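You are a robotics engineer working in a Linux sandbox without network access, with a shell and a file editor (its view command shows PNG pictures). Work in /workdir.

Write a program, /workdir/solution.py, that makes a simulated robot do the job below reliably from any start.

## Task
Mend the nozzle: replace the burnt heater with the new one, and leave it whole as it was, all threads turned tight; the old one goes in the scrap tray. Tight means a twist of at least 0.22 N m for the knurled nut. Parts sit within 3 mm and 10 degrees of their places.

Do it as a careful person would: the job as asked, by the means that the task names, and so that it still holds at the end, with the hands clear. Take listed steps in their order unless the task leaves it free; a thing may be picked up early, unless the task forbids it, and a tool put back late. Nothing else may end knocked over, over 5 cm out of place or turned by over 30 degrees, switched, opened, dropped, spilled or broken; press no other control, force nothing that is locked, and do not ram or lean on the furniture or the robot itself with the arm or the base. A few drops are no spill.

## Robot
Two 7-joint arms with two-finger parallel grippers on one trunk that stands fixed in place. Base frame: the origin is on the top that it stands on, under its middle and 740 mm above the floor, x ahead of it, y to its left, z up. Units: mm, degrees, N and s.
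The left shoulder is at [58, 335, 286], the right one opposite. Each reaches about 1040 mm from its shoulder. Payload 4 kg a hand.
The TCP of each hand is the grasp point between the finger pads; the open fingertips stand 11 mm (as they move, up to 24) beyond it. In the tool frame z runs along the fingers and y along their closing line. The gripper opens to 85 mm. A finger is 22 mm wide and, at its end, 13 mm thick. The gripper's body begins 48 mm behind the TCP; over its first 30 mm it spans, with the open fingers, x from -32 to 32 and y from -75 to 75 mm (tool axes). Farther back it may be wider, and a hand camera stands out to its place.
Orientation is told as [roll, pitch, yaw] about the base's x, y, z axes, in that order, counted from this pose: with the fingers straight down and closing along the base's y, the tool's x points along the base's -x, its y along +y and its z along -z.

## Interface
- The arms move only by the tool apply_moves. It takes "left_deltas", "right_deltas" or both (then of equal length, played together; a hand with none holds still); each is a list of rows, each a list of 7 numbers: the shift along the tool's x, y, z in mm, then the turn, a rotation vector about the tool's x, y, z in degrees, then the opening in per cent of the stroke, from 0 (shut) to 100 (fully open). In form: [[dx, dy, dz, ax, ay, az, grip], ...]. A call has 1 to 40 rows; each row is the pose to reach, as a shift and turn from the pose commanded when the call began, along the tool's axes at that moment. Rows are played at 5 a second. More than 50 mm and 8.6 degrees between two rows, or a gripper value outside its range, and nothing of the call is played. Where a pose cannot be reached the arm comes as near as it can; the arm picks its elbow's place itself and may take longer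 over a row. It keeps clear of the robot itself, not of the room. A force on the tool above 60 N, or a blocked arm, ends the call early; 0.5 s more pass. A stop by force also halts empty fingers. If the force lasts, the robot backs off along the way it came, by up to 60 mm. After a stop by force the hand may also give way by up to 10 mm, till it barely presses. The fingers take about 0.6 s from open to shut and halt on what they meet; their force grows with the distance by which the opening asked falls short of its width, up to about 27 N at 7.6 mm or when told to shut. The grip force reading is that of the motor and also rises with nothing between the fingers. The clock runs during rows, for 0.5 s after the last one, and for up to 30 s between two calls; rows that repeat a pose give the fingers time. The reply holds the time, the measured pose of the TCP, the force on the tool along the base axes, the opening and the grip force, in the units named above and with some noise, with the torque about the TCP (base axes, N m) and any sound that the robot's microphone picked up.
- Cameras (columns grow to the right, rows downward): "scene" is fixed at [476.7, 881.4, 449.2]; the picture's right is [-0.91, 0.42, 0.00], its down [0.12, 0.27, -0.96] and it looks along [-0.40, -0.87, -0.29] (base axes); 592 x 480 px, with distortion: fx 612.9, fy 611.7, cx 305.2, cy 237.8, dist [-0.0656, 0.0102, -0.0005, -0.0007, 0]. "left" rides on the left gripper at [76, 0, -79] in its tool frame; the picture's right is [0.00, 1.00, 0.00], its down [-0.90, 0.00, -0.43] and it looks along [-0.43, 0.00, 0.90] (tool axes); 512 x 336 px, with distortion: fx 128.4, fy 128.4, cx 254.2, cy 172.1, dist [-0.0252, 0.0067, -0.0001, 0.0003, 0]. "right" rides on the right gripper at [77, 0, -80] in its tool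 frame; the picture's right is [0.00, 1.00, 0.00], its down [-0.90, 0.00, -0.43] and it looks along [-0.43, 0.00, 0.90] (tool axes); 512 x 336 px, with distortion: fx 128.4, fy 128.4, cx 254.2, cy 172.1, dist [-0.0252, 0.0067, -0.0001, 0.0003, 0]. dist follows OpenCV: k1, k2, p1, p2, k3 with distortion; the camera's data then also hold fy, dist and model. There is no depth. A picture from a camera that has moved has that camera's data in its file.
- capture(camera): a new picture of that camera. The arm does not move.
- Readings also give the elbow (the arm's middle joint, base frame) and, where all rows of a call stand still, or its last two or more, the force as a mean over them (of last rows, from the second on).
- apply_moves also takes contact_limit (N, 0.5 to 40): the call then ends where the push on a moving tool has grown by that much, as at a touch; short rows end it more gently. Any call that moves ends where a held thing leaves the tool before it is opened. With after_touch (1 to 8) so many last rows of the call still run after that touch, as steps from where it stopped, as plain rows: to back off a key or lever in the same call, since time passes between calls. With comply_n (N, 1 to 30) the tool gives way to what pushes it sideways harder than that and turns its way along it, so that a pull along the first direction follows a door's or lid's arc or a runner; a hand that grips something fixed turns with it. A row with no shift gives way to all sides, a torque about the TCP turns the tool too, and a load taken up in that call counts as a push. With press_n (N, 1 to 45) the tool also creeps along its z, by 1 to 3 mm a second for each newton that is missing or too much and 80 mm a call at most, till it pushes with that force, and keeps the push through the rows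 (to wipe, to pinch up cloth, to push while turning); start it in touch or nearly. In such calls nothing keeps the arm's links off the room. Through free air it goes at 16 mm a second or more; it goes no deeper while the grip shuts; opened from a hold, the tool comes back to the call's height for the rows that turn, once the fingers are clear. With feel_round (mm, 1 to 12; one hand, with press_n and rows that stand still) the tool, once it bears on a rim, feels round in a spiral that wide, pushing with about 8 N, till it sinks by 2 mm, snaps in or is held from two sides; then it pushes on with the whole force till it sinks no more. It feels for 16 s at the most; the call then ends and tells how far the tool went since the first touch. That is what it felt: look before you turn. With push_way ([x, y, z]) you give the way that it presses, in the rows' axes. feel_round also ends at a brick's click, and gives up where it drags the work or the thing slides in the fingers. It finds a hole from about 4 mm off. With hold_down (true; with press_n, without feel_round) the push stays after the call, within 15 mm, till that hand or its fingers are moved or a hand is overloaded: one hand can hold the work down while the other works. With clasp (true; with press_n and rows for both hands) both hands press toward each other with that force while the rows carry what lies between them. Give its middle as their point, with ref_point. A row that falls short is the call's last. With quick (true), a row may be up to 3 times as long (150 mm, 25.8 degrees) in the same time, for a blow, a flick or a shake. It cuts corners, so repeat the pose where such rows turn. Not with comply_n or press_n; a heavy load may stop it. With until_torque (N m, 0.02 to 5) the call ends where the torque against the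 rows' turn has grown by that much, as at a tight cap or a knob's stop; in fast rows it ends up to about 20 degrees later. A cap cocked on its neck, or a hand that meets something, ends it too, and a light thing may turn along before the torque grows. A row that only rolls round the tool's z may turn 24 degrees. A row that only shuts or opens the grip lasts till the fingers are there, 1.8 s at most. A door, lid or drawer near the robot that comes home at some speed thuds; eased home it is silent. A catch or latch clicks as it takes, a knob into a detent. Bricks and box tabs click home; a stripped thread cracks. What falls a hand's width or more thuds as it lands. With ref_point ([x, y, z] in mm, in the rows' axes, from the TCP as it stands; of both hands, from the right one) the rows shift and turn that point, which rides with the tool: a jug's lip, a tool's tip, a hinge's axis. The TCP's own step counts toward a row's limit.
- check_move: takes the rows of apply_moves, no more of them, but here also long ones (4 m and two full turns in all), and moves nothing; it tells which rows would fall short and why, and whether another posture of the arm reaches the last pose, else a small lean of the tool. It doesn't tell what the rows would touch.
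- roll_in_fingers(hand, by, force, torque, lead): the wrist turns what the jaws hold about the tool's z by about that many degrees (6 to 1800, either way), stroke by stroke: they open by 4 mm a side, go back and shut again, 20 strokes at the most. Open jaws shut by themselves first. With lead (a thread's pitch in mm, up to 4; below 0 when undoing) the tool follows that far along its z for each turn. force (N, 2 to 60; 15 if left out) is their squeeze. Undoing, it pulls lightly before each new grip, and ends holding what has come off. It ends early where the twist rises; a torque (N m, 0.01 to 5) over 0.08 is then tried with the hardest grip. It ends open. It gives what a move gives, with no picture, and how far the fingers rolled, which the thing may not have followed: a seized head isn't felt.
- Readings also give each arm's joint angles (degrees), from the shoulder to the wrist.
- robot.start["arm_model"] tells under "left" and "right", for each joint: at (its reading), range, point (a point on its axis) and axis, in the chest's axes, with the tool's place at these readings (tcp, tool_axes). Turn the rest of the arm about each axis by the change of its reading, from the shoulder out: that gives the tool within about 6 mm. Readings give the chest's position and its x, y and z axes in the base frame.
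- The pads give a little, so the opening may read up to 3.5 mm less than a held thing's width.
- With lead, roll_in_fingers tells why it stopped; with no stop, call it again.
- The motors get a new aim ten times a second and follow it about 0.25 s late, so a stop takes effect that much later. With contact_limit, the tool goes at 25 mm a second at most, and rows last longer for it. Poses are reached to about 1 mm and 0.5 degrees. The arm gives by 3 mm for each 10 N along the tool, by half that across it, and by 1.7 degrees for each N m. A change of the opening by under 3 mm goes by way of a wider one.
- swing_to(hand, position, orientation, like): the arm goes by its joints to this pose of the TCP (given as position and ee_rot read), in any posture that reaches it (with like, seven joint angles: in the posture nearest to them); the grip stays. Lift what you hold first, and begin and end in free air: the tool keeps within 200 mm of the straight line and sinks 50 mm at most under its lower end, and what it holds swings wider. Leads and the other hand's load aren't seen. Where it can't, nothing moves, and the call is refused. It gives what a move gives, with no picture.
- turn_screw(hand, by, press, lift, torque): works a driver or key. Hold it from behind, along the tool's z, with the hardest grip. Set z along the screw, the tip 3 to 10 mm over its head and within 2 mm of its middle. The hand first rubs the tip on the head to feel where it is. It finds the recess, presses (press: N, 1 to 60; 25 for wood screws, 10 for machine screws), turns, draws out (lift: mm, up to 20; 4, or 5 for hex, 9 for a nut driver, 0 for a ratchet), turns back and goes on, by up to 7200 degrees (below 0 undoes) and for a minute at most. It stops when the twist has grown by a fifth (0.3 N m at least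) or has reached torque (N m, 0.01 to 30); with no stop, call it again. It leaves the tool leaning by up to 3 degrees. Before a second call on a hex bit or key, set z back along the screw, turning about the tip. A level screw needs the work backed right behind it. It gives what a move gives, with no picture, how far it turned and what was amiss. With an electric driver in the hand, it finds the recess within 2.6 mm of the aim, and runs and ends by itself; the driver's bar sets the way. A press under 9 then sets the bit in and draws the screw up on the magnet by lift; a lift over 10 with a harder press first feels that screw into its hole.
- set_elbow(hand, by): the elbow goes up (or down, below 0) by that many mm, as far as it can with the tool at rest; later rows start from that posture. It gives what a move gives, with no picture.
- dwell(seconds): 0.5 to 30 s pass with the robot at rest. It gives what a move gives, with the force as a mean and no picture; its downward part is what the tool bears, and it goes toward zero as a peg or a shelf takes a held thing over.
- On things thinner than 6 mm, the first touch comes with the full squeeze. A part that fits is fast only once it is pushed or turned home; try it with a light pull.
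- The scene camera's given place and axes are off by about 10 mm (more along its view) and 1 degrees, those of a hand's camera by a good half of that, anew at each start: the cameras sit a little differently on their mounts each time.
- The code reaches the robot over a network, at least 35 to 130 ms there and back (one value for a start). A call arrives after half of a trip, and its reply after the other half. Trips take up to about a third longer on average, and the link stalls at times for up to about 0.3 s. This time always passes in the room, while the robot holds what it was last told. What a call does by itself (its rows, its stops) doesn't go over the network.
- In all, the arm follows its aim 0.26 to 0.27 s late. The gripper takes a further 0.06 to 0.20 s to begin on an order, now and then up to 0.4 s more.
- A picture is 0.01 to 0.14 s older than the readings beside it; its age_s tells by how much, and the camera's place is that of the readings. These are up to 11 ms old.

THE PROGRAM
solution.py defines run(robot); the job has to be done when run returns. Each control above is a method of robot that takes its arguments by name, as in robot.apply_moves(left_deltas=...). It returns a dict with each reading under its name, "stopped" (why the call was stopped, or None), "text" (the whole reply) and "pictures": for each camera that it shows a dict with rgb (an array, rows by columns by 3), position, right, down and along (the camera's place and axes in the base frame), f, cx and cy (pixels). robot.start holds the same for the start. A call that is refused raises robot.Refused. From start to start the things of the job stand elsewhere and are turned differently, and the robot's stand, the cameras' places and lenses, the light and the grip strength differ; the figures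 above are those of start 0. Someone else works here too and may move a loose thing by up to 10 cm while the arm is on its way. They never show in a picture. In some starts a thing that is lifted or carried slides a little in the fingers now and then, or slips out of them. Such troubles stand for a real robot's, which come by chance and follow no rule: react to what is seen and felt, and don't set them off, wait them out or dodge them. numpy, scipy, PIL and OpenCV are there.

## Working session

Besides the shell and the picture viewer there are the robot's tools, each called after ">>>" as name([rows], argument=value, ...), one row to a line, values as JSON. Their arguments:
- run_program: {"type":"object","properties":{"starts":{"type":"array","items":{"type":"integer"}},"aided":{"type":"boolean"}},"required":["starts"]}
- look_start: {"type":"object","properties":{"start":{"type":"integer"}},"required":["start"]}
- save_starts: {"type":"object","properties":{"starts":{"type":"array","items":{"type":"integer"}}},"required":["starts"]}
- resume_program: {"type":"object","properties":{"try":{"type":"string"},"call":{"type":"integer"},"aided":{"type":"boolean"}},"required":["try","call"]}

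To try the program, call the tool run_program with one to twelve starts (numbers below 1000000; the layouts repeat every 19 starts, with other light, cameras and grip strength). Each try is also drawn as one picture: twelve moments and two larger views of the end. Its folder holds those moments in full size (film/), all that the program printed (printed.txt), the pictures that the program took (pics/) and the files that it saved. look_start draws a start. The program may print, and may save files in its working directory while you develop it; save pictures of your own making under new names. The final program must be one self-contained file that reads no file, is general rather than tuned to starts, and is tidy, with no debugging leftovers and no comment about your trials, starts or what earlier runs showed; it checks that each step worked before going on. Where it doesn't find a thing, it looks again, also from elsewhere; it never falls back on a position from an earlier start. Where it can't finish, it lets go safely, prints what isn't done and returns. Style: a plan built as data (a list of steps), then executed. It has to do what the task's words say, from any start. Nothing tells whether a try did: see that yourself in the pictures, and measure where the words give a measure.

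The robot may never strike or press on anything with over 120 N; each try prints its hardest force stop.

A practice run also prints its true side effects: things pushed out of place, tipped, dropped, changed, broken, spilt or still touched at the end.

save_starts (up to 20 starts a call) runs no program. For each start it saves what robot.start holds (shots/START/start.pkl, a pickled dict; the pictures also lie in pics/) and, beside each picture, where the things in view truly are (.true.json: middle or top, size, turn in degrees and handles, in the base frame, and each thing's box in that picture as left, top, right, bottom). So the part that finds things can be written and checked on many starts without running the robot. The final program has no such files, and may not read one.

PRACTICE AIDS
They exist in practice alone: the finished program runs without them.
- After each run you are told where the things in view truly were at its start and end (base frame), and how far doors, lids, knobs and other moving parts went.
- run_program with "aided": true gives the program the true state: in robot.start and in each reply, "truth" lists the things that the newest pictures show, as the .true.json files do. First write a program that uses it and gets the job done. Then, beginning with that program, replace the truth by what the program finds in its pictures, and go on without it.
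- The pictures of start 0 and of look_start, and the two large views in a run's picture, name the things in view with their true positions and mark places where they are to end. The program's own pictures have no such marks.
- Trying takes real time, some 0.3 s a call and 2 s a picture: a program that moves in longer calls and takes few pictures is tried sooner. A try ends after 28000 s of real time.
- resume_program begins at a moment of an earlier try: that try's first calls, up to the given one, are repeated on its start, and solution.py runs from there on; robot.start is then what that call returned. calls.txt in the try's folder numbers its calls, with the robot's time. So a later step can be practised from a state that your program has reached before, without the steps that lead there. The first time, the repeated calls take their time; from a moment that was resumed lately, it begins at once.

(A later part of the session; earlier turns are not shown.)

View /workdir/runs/053_start249/film.png

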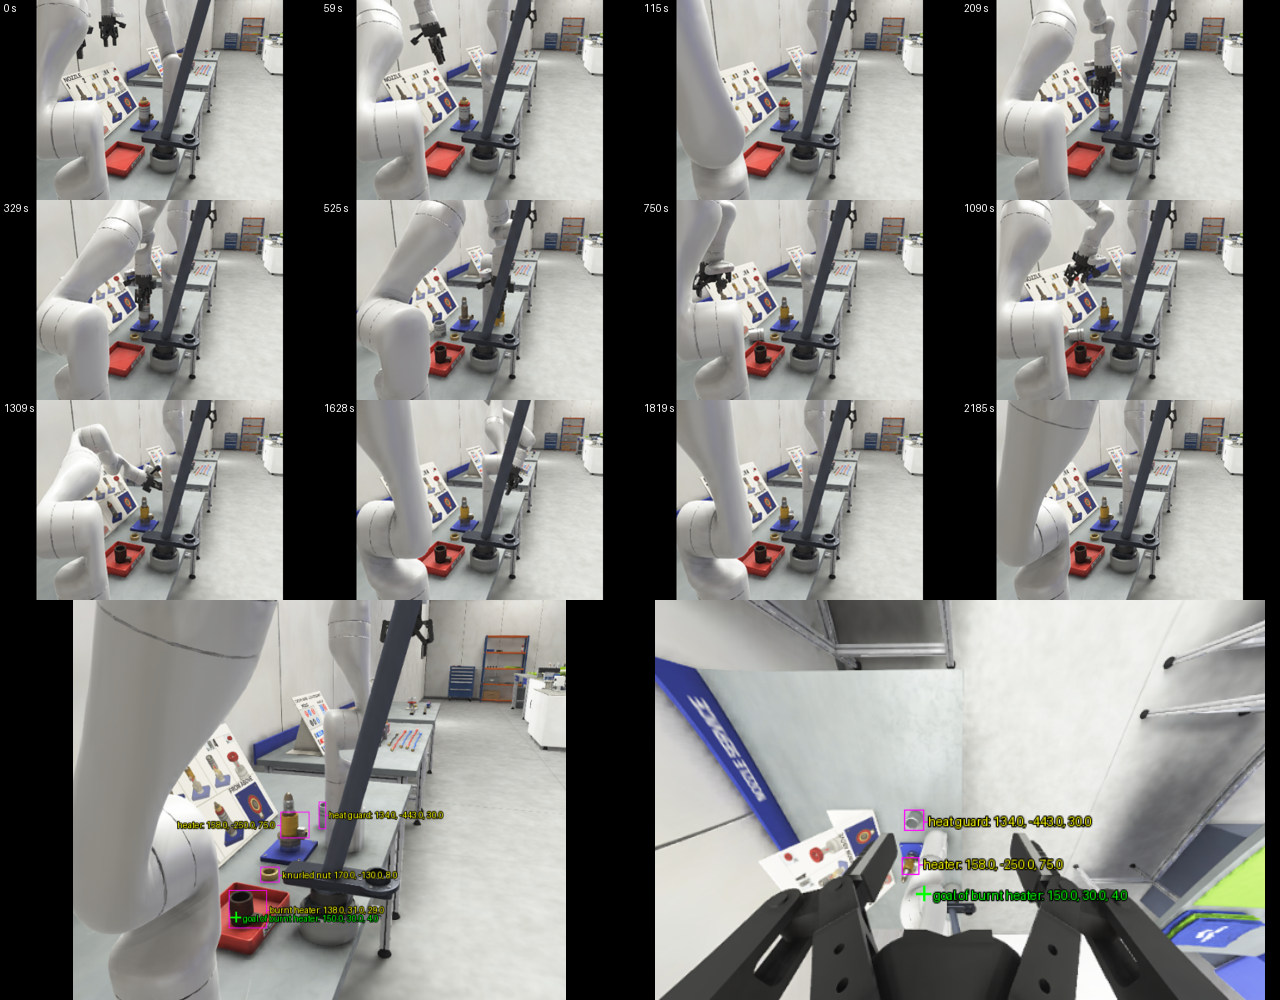

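View /workdir/runs/053_start245/film.png

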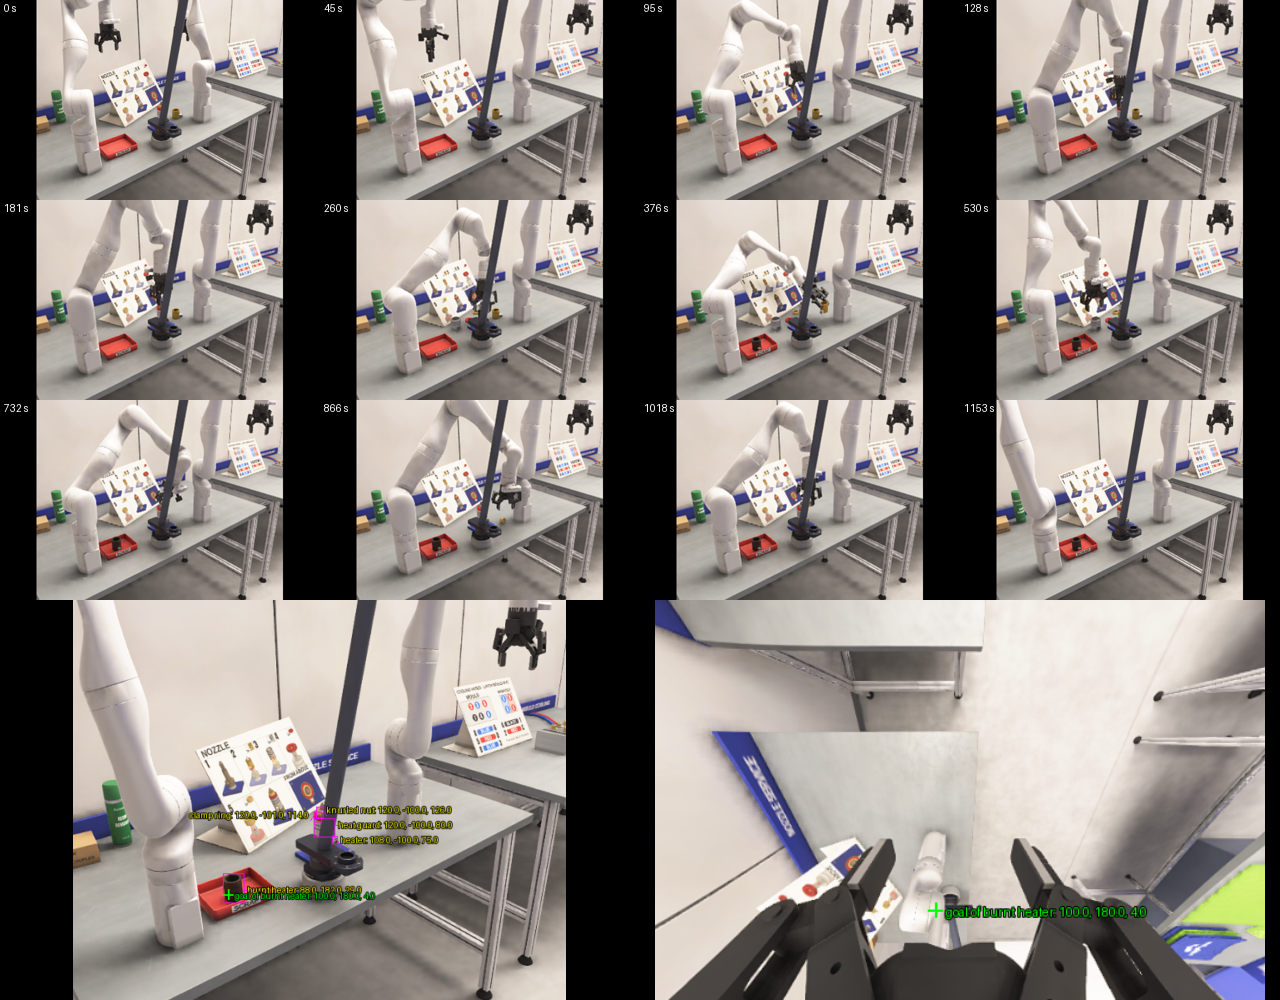

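```bash
cd /workdir; ls runs/053_start249/pics/*.png | sed 's/.*\///; s/.png//' | tr '\n' ' '; echo; awk '{printf "%s:%s:%s ", $1,$2,substr($4,1,3)}' runs/053_start249/calls.txt | fold -w 4000 | tail -3; cat runs/053_start249/pics/000_left.json
```

```text
000_left 000_right 000_scene 004_right 006_right 011_left 013_left 016_left 017_scene 023_left 027_left 031_left 034_left 039_left 043_left 052_right 056_right 122_left 127_left 137_left 142_left 153_left 157_left 168_left 173_left 180_right 190_right 195_right 205_left 211_left 221_left 230_left 245_left 249_left 253_left 261_left 273_left 279_left 282_left 287_left 294_left 298_left 302_left 306_left 311_left 315_left 318_left 322_left 325_left 329_left 332_left 336_left 339_left 343_left 346_left 350_left 353_left 357_left 360_left 364_left 367_left 378_scene 382_left 385_left 394_right 402_right 409_left 413_left 421_left 425_left 432_right 439_left 447_left 451_left 455_left 462_left 482_left 486_left 489_left 500_left 508_left 512_left 518_right 528_scene 531_right 534_right 537_right 545_left 553_left 556_left 564_right 571_right 575_right 581_left 588_right 595_left 599_left 605_left 608_left 612_left 621_left 625_left 629_scene 633_left 639_right 
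1:1.0:app 2:9.8:swi 3:9.9:cap 4:14.2:swi 5:14.3:cap 6:15.4:app 7:24.4:swi 8:24.5:cap 9:28.1:swi 10:28.1:cap 11:32.5:swi 12:32.6:cap 13:32.7:cap 14:36.8:che 15:45.4:app 16:51.2:app 17:51.3:cap 18:51.5:che 19:59.1:app 20:59.2:cap 21:62.9:che 22:64.7:app 23:64.7:cap 24:65.0:che 25:68.0:app 26:68.1:cap 27:68.5:che 28:76.9:app 29:79.4:set 30:79.5:cap 31:79.7:che 32:83.8:app 33:83.8:cap 34:100.5:che 35:109.1:app 36:115.2:app 37:115.2:che 38:118.6:app 39:118.7:cap 40:127.6:che 41:130.4:app 42:130.4:cap 43:139.5:che 44:142.9:app 45:143.3:che 46:152.7:app 47:156.1:app 48:158.6:app 49:161.7:app 50:163.4:app 51:168.1:app 52:169.5:app 53:173.8:app 54:175.3:app 55:179.3:app 56:180.8:app 57:185.4:app 58:186.8:app 59:191.5:app 60:192.9:app 61:196.7:app 62:198.2:app 63:202.7:app 64:204.2:app 65:208.5:app 66:210.0:app 67:214.2:app 68:215.7:app 69:220.1:app 70:221.6:app 71:225.8:app 72:227.3:app 73:231.2:app 74:232.8:app 75:237.0:app 76:238.5:app 77:242.8:app 78:244.3:app 79:248.1:app 80:249.8:app 81:254.3:app 82:255.8:app 83:260.3:app 84:261.8:app 85:265.6:app 86:267.1:app 87:271.0:app 88:272.5:app 89:273.7:app 90:278.1:app 91:279.6:app 92:281.8:app 93:283.2:app 94:283.6:che 95:286.4:app 96:286.4:cap 97:287.4:app 98:291.8:app 99:294.2:app 100:294.3:cap 101:295.2:che 102:298.6:app 103:298.7:che 104:299.7:app 105:302.7:app 106:304.3:app 107:306.2:app 108:306.3:che 109:309.1:app 110:309.2:cap 111:310.2:app 112:314.8:app 113:317.4:app 114:317.4:cap 115:318.0:che 116:322.0:app 117:322.1:che 118:323.1:app 119:328.5:app 120:330.1:app 121:333.2:app 122:333.3:che 123:336.1:app 124:336.2:cap 125:337.2:app 126:341.8:app 127:344.4:app 128:344.5:cap 129:345.4:che 130:347.6:app 131:347.7:che 132:348.7:app 133:354.1:app 134:355.7:app 135:358.7:app 136:358.8:che 137:362.8:app 138:362.9:cap 139:364.1:app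 140:368.4:app 141:370.8:app 142:370.9:cap 143:373.2:che 144:381.8:app 145:382.8:app 146:382.9:che 147:386.3:app 148:386.4:che 149:386.5:cap 150:387.8:app 151:391.4:app 152:393.0:app 153:395.0:app 154:395.2:che 155:403.8:app 156:407.0:app 157:409.8:set 158:409.9:cap 159:410.9:app 160:415.5:app 161:418.1:app 162:418.2:cap 163:418.6:che 164:426.2:app 165:427.1:app 166:432.9:swi 167:433.2:che 168:441.9:app 169:447.1:app 170:447.4:che 171:447.5:cap 172:448.7:app 173:452.4:app 174:454.1:app 175:456.7:app 176:458.5:app 177:458.6:cap 178:462.9:che 179:463.1:che 180:463.6:che 181:463.7:che 182:464.0:che 183:464.3:che 184:464.5:che 185:470.3:app 186:470.4:cap 187:481.6:che 188:481.7:che 189:481.9:che 190:482.0:che 191:482.1:che 192:482.3:che 193:487.8:app 194:487.9:che 195:488.0:cap 196:489.2:app 197:493.4:app 198:495.1:app 199:497.1:app 200:497.1:che 201:497.2:che 202:497.3:che 203:497.4:che 204:497.5:che 205:497.6:che 206:498.4:app 207:498.7:che 208:499.9:app 209:500.0:cap 210:501.1:app 211:505.6:app 212:508.0:app 213:508.1:cap 214:508.6:che 215:515.9:app 216:516.0:che 217:516.1:cap 218:517.3:app 219:520.9:app 220:522.5:app 221:524.7:app 222:525.0:che 223:529.2:app 224:529.2:cap 225:530.3:app 226:535.7:app 227:539.9:app 228:541.9:app 229:544.7:app 230:546.5:app 231:550.1:app 232:550.4:che 233:554.0:app 234:554.1:che 235:554.2:cap 236:555.5:app 237:559.3:app 238:560.9:app 239:563.7:app 240:565.5:app 241:565.6:cap 242:573.0:che 243:578.2:app 244:578.3:cap 245:599.3:che 246:600.3:app 247:600.4:che 248:600.5:cap 249:601.8:app 250:605.4:app 251:607.0:app 252:609.4:app 253:609.5:che 254:613.9:app 255:614.0:cap 256:615.1:app 257:619.7:app 258:622.1:app 259:622.2:cap 260:629.1:che 261:633.3:app 262:633.4:cap 263:659.6:che 264:662.0:app 265:662.2:che 266:662.3:cap 267:663.9:app 268:667.1:app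 269:668.7:app 270:668.8:cap 271:669.9:app 272:675.3:che 273:679.5:app 274:679.6:cap 275:690.7:che 276:695.9:app 277:696.0:cap 278:710.6:che 279:719.0:app 280:719.1:cap 281:735.1:che 282:737.7:app 283:737.8:cap 284:750.2:che 285:754.4:app 286:754.5:cap 287:771.9:che 288:777.0:app 289:777.1:cap 290:792.9:che 291:801.1:app 292:801.2:cap 293:823.3:che 294:827.7:app 295:827.8:cap 296:851.4:che 
297:855.2:app 298:855.3:cap 299:878.8:che 300:881.8:app 301:881.9:cap 302:906.7:che 303:908.9:app 304:909.0:cap 305:934.3:che 306:937.1:app 307:937.2:cap 308:966.8:che 309:970.6:app 310:970.6:cap 311:1000.7:che 312:1003.3:app 313:1003.4:cap 314:1024.5:che 315:1030.8:app 316:1030.9:cap 317:1055.0:che 318:1060.1:app 319:1060.2:cap 320:1090.3:che 321:1090.4:che 322:1090.5:che 323:1090.6:che 324:1090.7:che 325:1090.8:che 326:1091.0:che 327:1099.6:app 328:1105.0:app 329:1105.1:cap 330:1111.6:che 331:1120.4:app 332:1123.6:app 333:1123.7:cap 334:1137.7:che 335:1141.5:app 336:1141.6:cap 337:1169.4:che 338:1178.0:app 339:1182.0:app 340:1182.2:che 341:1190.6:app 342:1192.7:set 343:1192.8:che 344:1192.9:cap 345:1194.2:app 346:1197.9:app 347:1199.5:app 348:1201.5:app 349:1201.6:che 350:1207.6:app 351:1209.4:app 352:1209.5:cap 353:1216.0:che 354:1220.2:app 355:1221.1:che 356:1229.7:app 357:1235.7:app 358:1235.8:cap 359:1261.8:che 360:1263.4:app 361:1264.6:che 362:1264.7:cap 363:1266.0:app 364:1269.6:app 365:1271.0:app 366:1273.1:app 367:1274.5:che 368:1282.9:app 369:1285.9:set 370:1286.0:cap 371:1287.2:app 372:1291.7:app 373:1294.3:app 374:1294.4:cap 375:1308.8:che 376:1318.2:app 377:1325.8:app 378:1325.9:che 379:1329.5:app 380:1329.6:cap 381:1350.0:che 382:1353.6:app 383:1354.8:che 384:1364.2:app 385:1370.8:app 386:1371.1:che 387:1371.2:cap 388:1372.5:app 389:1376.3:app 390:1378.0:app 391:1380.2:app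 392:1380.4:che 393:1386.5:app 394:1386.5:cap 395:1387.8:app 396:1392.3:app 397:1394.7:app 398:1394.8:cap 399:1395.3:che 400:1401.5:app 401:1401.6:che 402:1401.6:cap 403:1403.0:app 404:1406.6:app 405:1408.2:app 406:1410.2:app 407:1410.3:che 408:1417.1:app 409:1417.2:cap 410:1418.3:app 411:1423.3:app 412:1426.4:app 413:1436.2:app 414:1439.7:app 415:1441.1:app 416:1444.2:app 417:1445.8:app 418:1448.6:app 419:1451.3:app 420:1454.2:app 421:1461.2:app 422:1464.3:app 423:1465.9:app 424:1468.7:app 425:1476.1:che 426:1478.9:app 427:1481.6:set 428:1481.6:cap 429:1482.9:app 430:1487.5:app 431:1489.8:app 432:1489.9:cap 433:1495.6:che 434:1501.4:app 435:1501.5:cap 436:1526.7:che 437:1526.8:che 438:1526.9:che 439:1527.0:che 440:1527.0:che 441:1527.1:che 442:1543.5:che 443:1547.7:app 444:1548.0:che 445:1548.1:cap 446:1549.7:app 447:1553.3:app 448:1554.9:app 449:1557.3:app 450:1557.5:che 451:1562.0:app 452:1565.9:set 453:1566.0:cap 454:1567.2:app 455:1571.9:app 456:1574.5:app 457:1574.6:cap 458:1583.1:che 459:1591.7:app 460:1598.9:app 461:1599.0:che 462:1602.4:app 463:1602.5:cap 464:1628.1:che 465:1631.7:app 466:1632.7:che 467:1633.4:che 468:1634.0:che 469:1634.6:che 470:1635.5:che 471:1636.3:che 472:1636.4:cap 473:1647.5:che 474:1650.9:app 475:1651.0:cap 476:1669.7:che 477:1673.0:app 478:1673.1:cap 479:1692.7:che 480:1695.5:app 481:1695.5:cap 482:1725.6:che 483:1729.2:app 484:1730.5:che 485:1739.1:app 486:1744.5:app 487:1746.1:che 488:1746.1:cap 489:1747.6:app 490:1751.2:app 491:1752.6:app 492:1754.6:app 493:1756.0:che 494:1764.3:app 495:1766.1:app 496:1766.2:cap 497:1774.8:che 498:1780.4:app 499:1780.5:cap 500:1807.3:che 501:1816.1:app 502:1819.1:app 503:1819.2:che 504:1825.0:app 505:1825.1:che 506:1825.2:cap 507:1826.6:app 508:1830.2:app 509:1831.8:app 510:1833.8:app 511:1833.8:che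 512:1835.3:app 513:1835.3:cap 514:1836.5:app 515:1841.0:app 516:1843.4:app 517:1843.5:cap 518:1848.4:che 519:1853.6:app 520:1854.7:che 521:1863.4:app 522:1869.6:app 523:1869.8:cap 524:1887.2:che 525:1895.8:app 526:1902.5:app 527:1902.5:che 528:1907.1:app 529:1907.2:che 530:1907.3:cap 531:1914.0:che 532:1918.8:app 533:1920.1:che 534:1928.7:app 535:1933.7:app 536:1933.8:cap 537:1957.1:che 538:1958.7:app 539:1960.0:che 540:1960.1:cap 541:1961.5:app 542:1965.1:app 543:1966.7:app 544:1968.8:app 545:1970.7:app 546:1970.7:cap 547:1978.3:che 548:1984.9:app 549:1985.0:cap 550:2005.4:che 551:2011.8:app 552:2014.0:che 553:2014.1:cap 554:2015.4:app 555:2019.0:app 556:2020.4:app 557:2022.8:app 558:2041.6:che 559:2049.1:app 560:2053.0:set 561:2053.1:cap 562:2054.2:app 563:2058.3:app 564:2060.
9:app 565:2061.0:cap 566:2061.7:che 567:2071.1:app 568:2079.7:app 569:2079.7:cap 570:2088.5:che 571:2097.1:app 572:2102.5:app 573:2102.6:cap 574:2118.7:che 575:2127.3:app 576:2132.5:app 577:2132.6:che 578:2136.0:app 579:2136.1:cap 580:2154.5:che 581:2157.9:app 582:2158.5:che 583:2167.1:app 584:2173.0:app 585:2173.1:che 586:2181.7:app 587:2184.9:app {"position": [294.2, -57.1, 423.6], "right": [0.0, 1.0, -0.0013], "down": [0.9022, 0.0005, 0.4313], "along": [0.4313, -0.0012, -0.9022], "f": 128.4, "cx": 254.2, "cy": 172.1, "fy": 128.4, "dist": [-0.0252, 0.0067, -0.0001, 0.0003, 0], "model": "radial", "age_s": 0.027}
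```

```bash
cd /workdir && cat > dev/pics.py <<'EOF'
# pics.py DIR first last : the pictures of a try in a range, side by side
import sys,glob
from PIL import Image,ImageDraw
fs=[f for f in sorted(glob.glob(sys.argv[1]+'/pics/*.png')) if int(sys.argv[2])<=int(f.split('/')[-1][:3])<=int(sys.argv[3])]
out=Image.new('RGB',(4*448,294*((len(fs)+3)//4)))
for k,f in enumerate(fs):
    im=Image.open(f).convert('RGB').resize((448,294)); ImageDraw.Draw(im).text((3,3),f.split('/')[-1],fill=(255,0,255)); out.paste(im,(448*(k%4),294*(k//4)))
out.save('/tmp/last.png')
EOF
python dev/pics.py runs/053_start249 273 339
```

```text
(no output)
```

View /tmp/last.png

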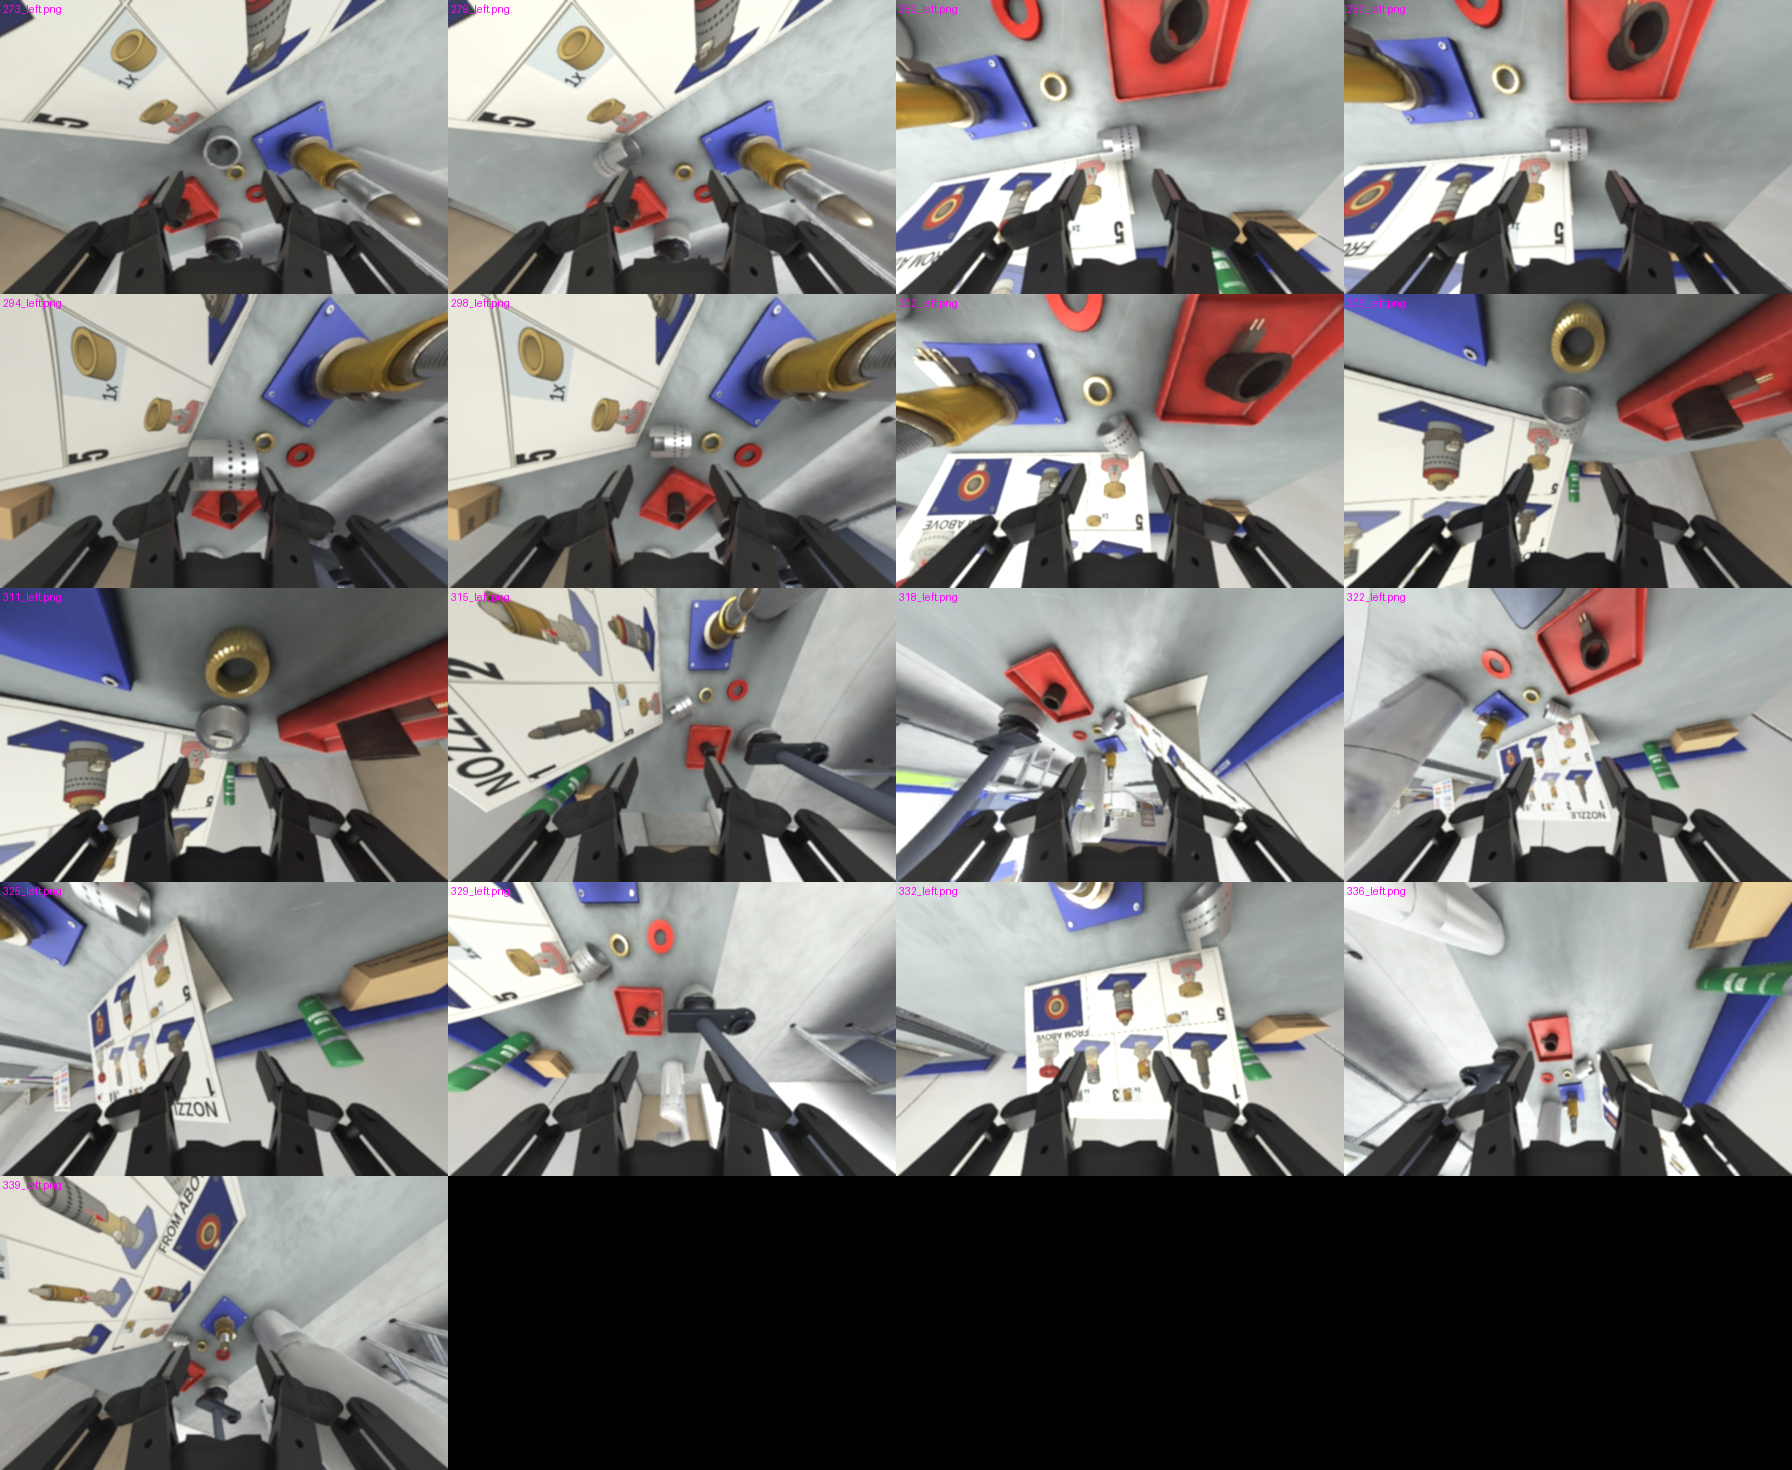

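```bash
cd /workdir && python dev/pics.py runs/053_start249 340 500 && cp /tmp/last.png /tmp/a.png && python dev/pics.py runs/053_start249 501 700 && cp /tmp/last.png /tmp/b.png
```

```text
(no output)
```

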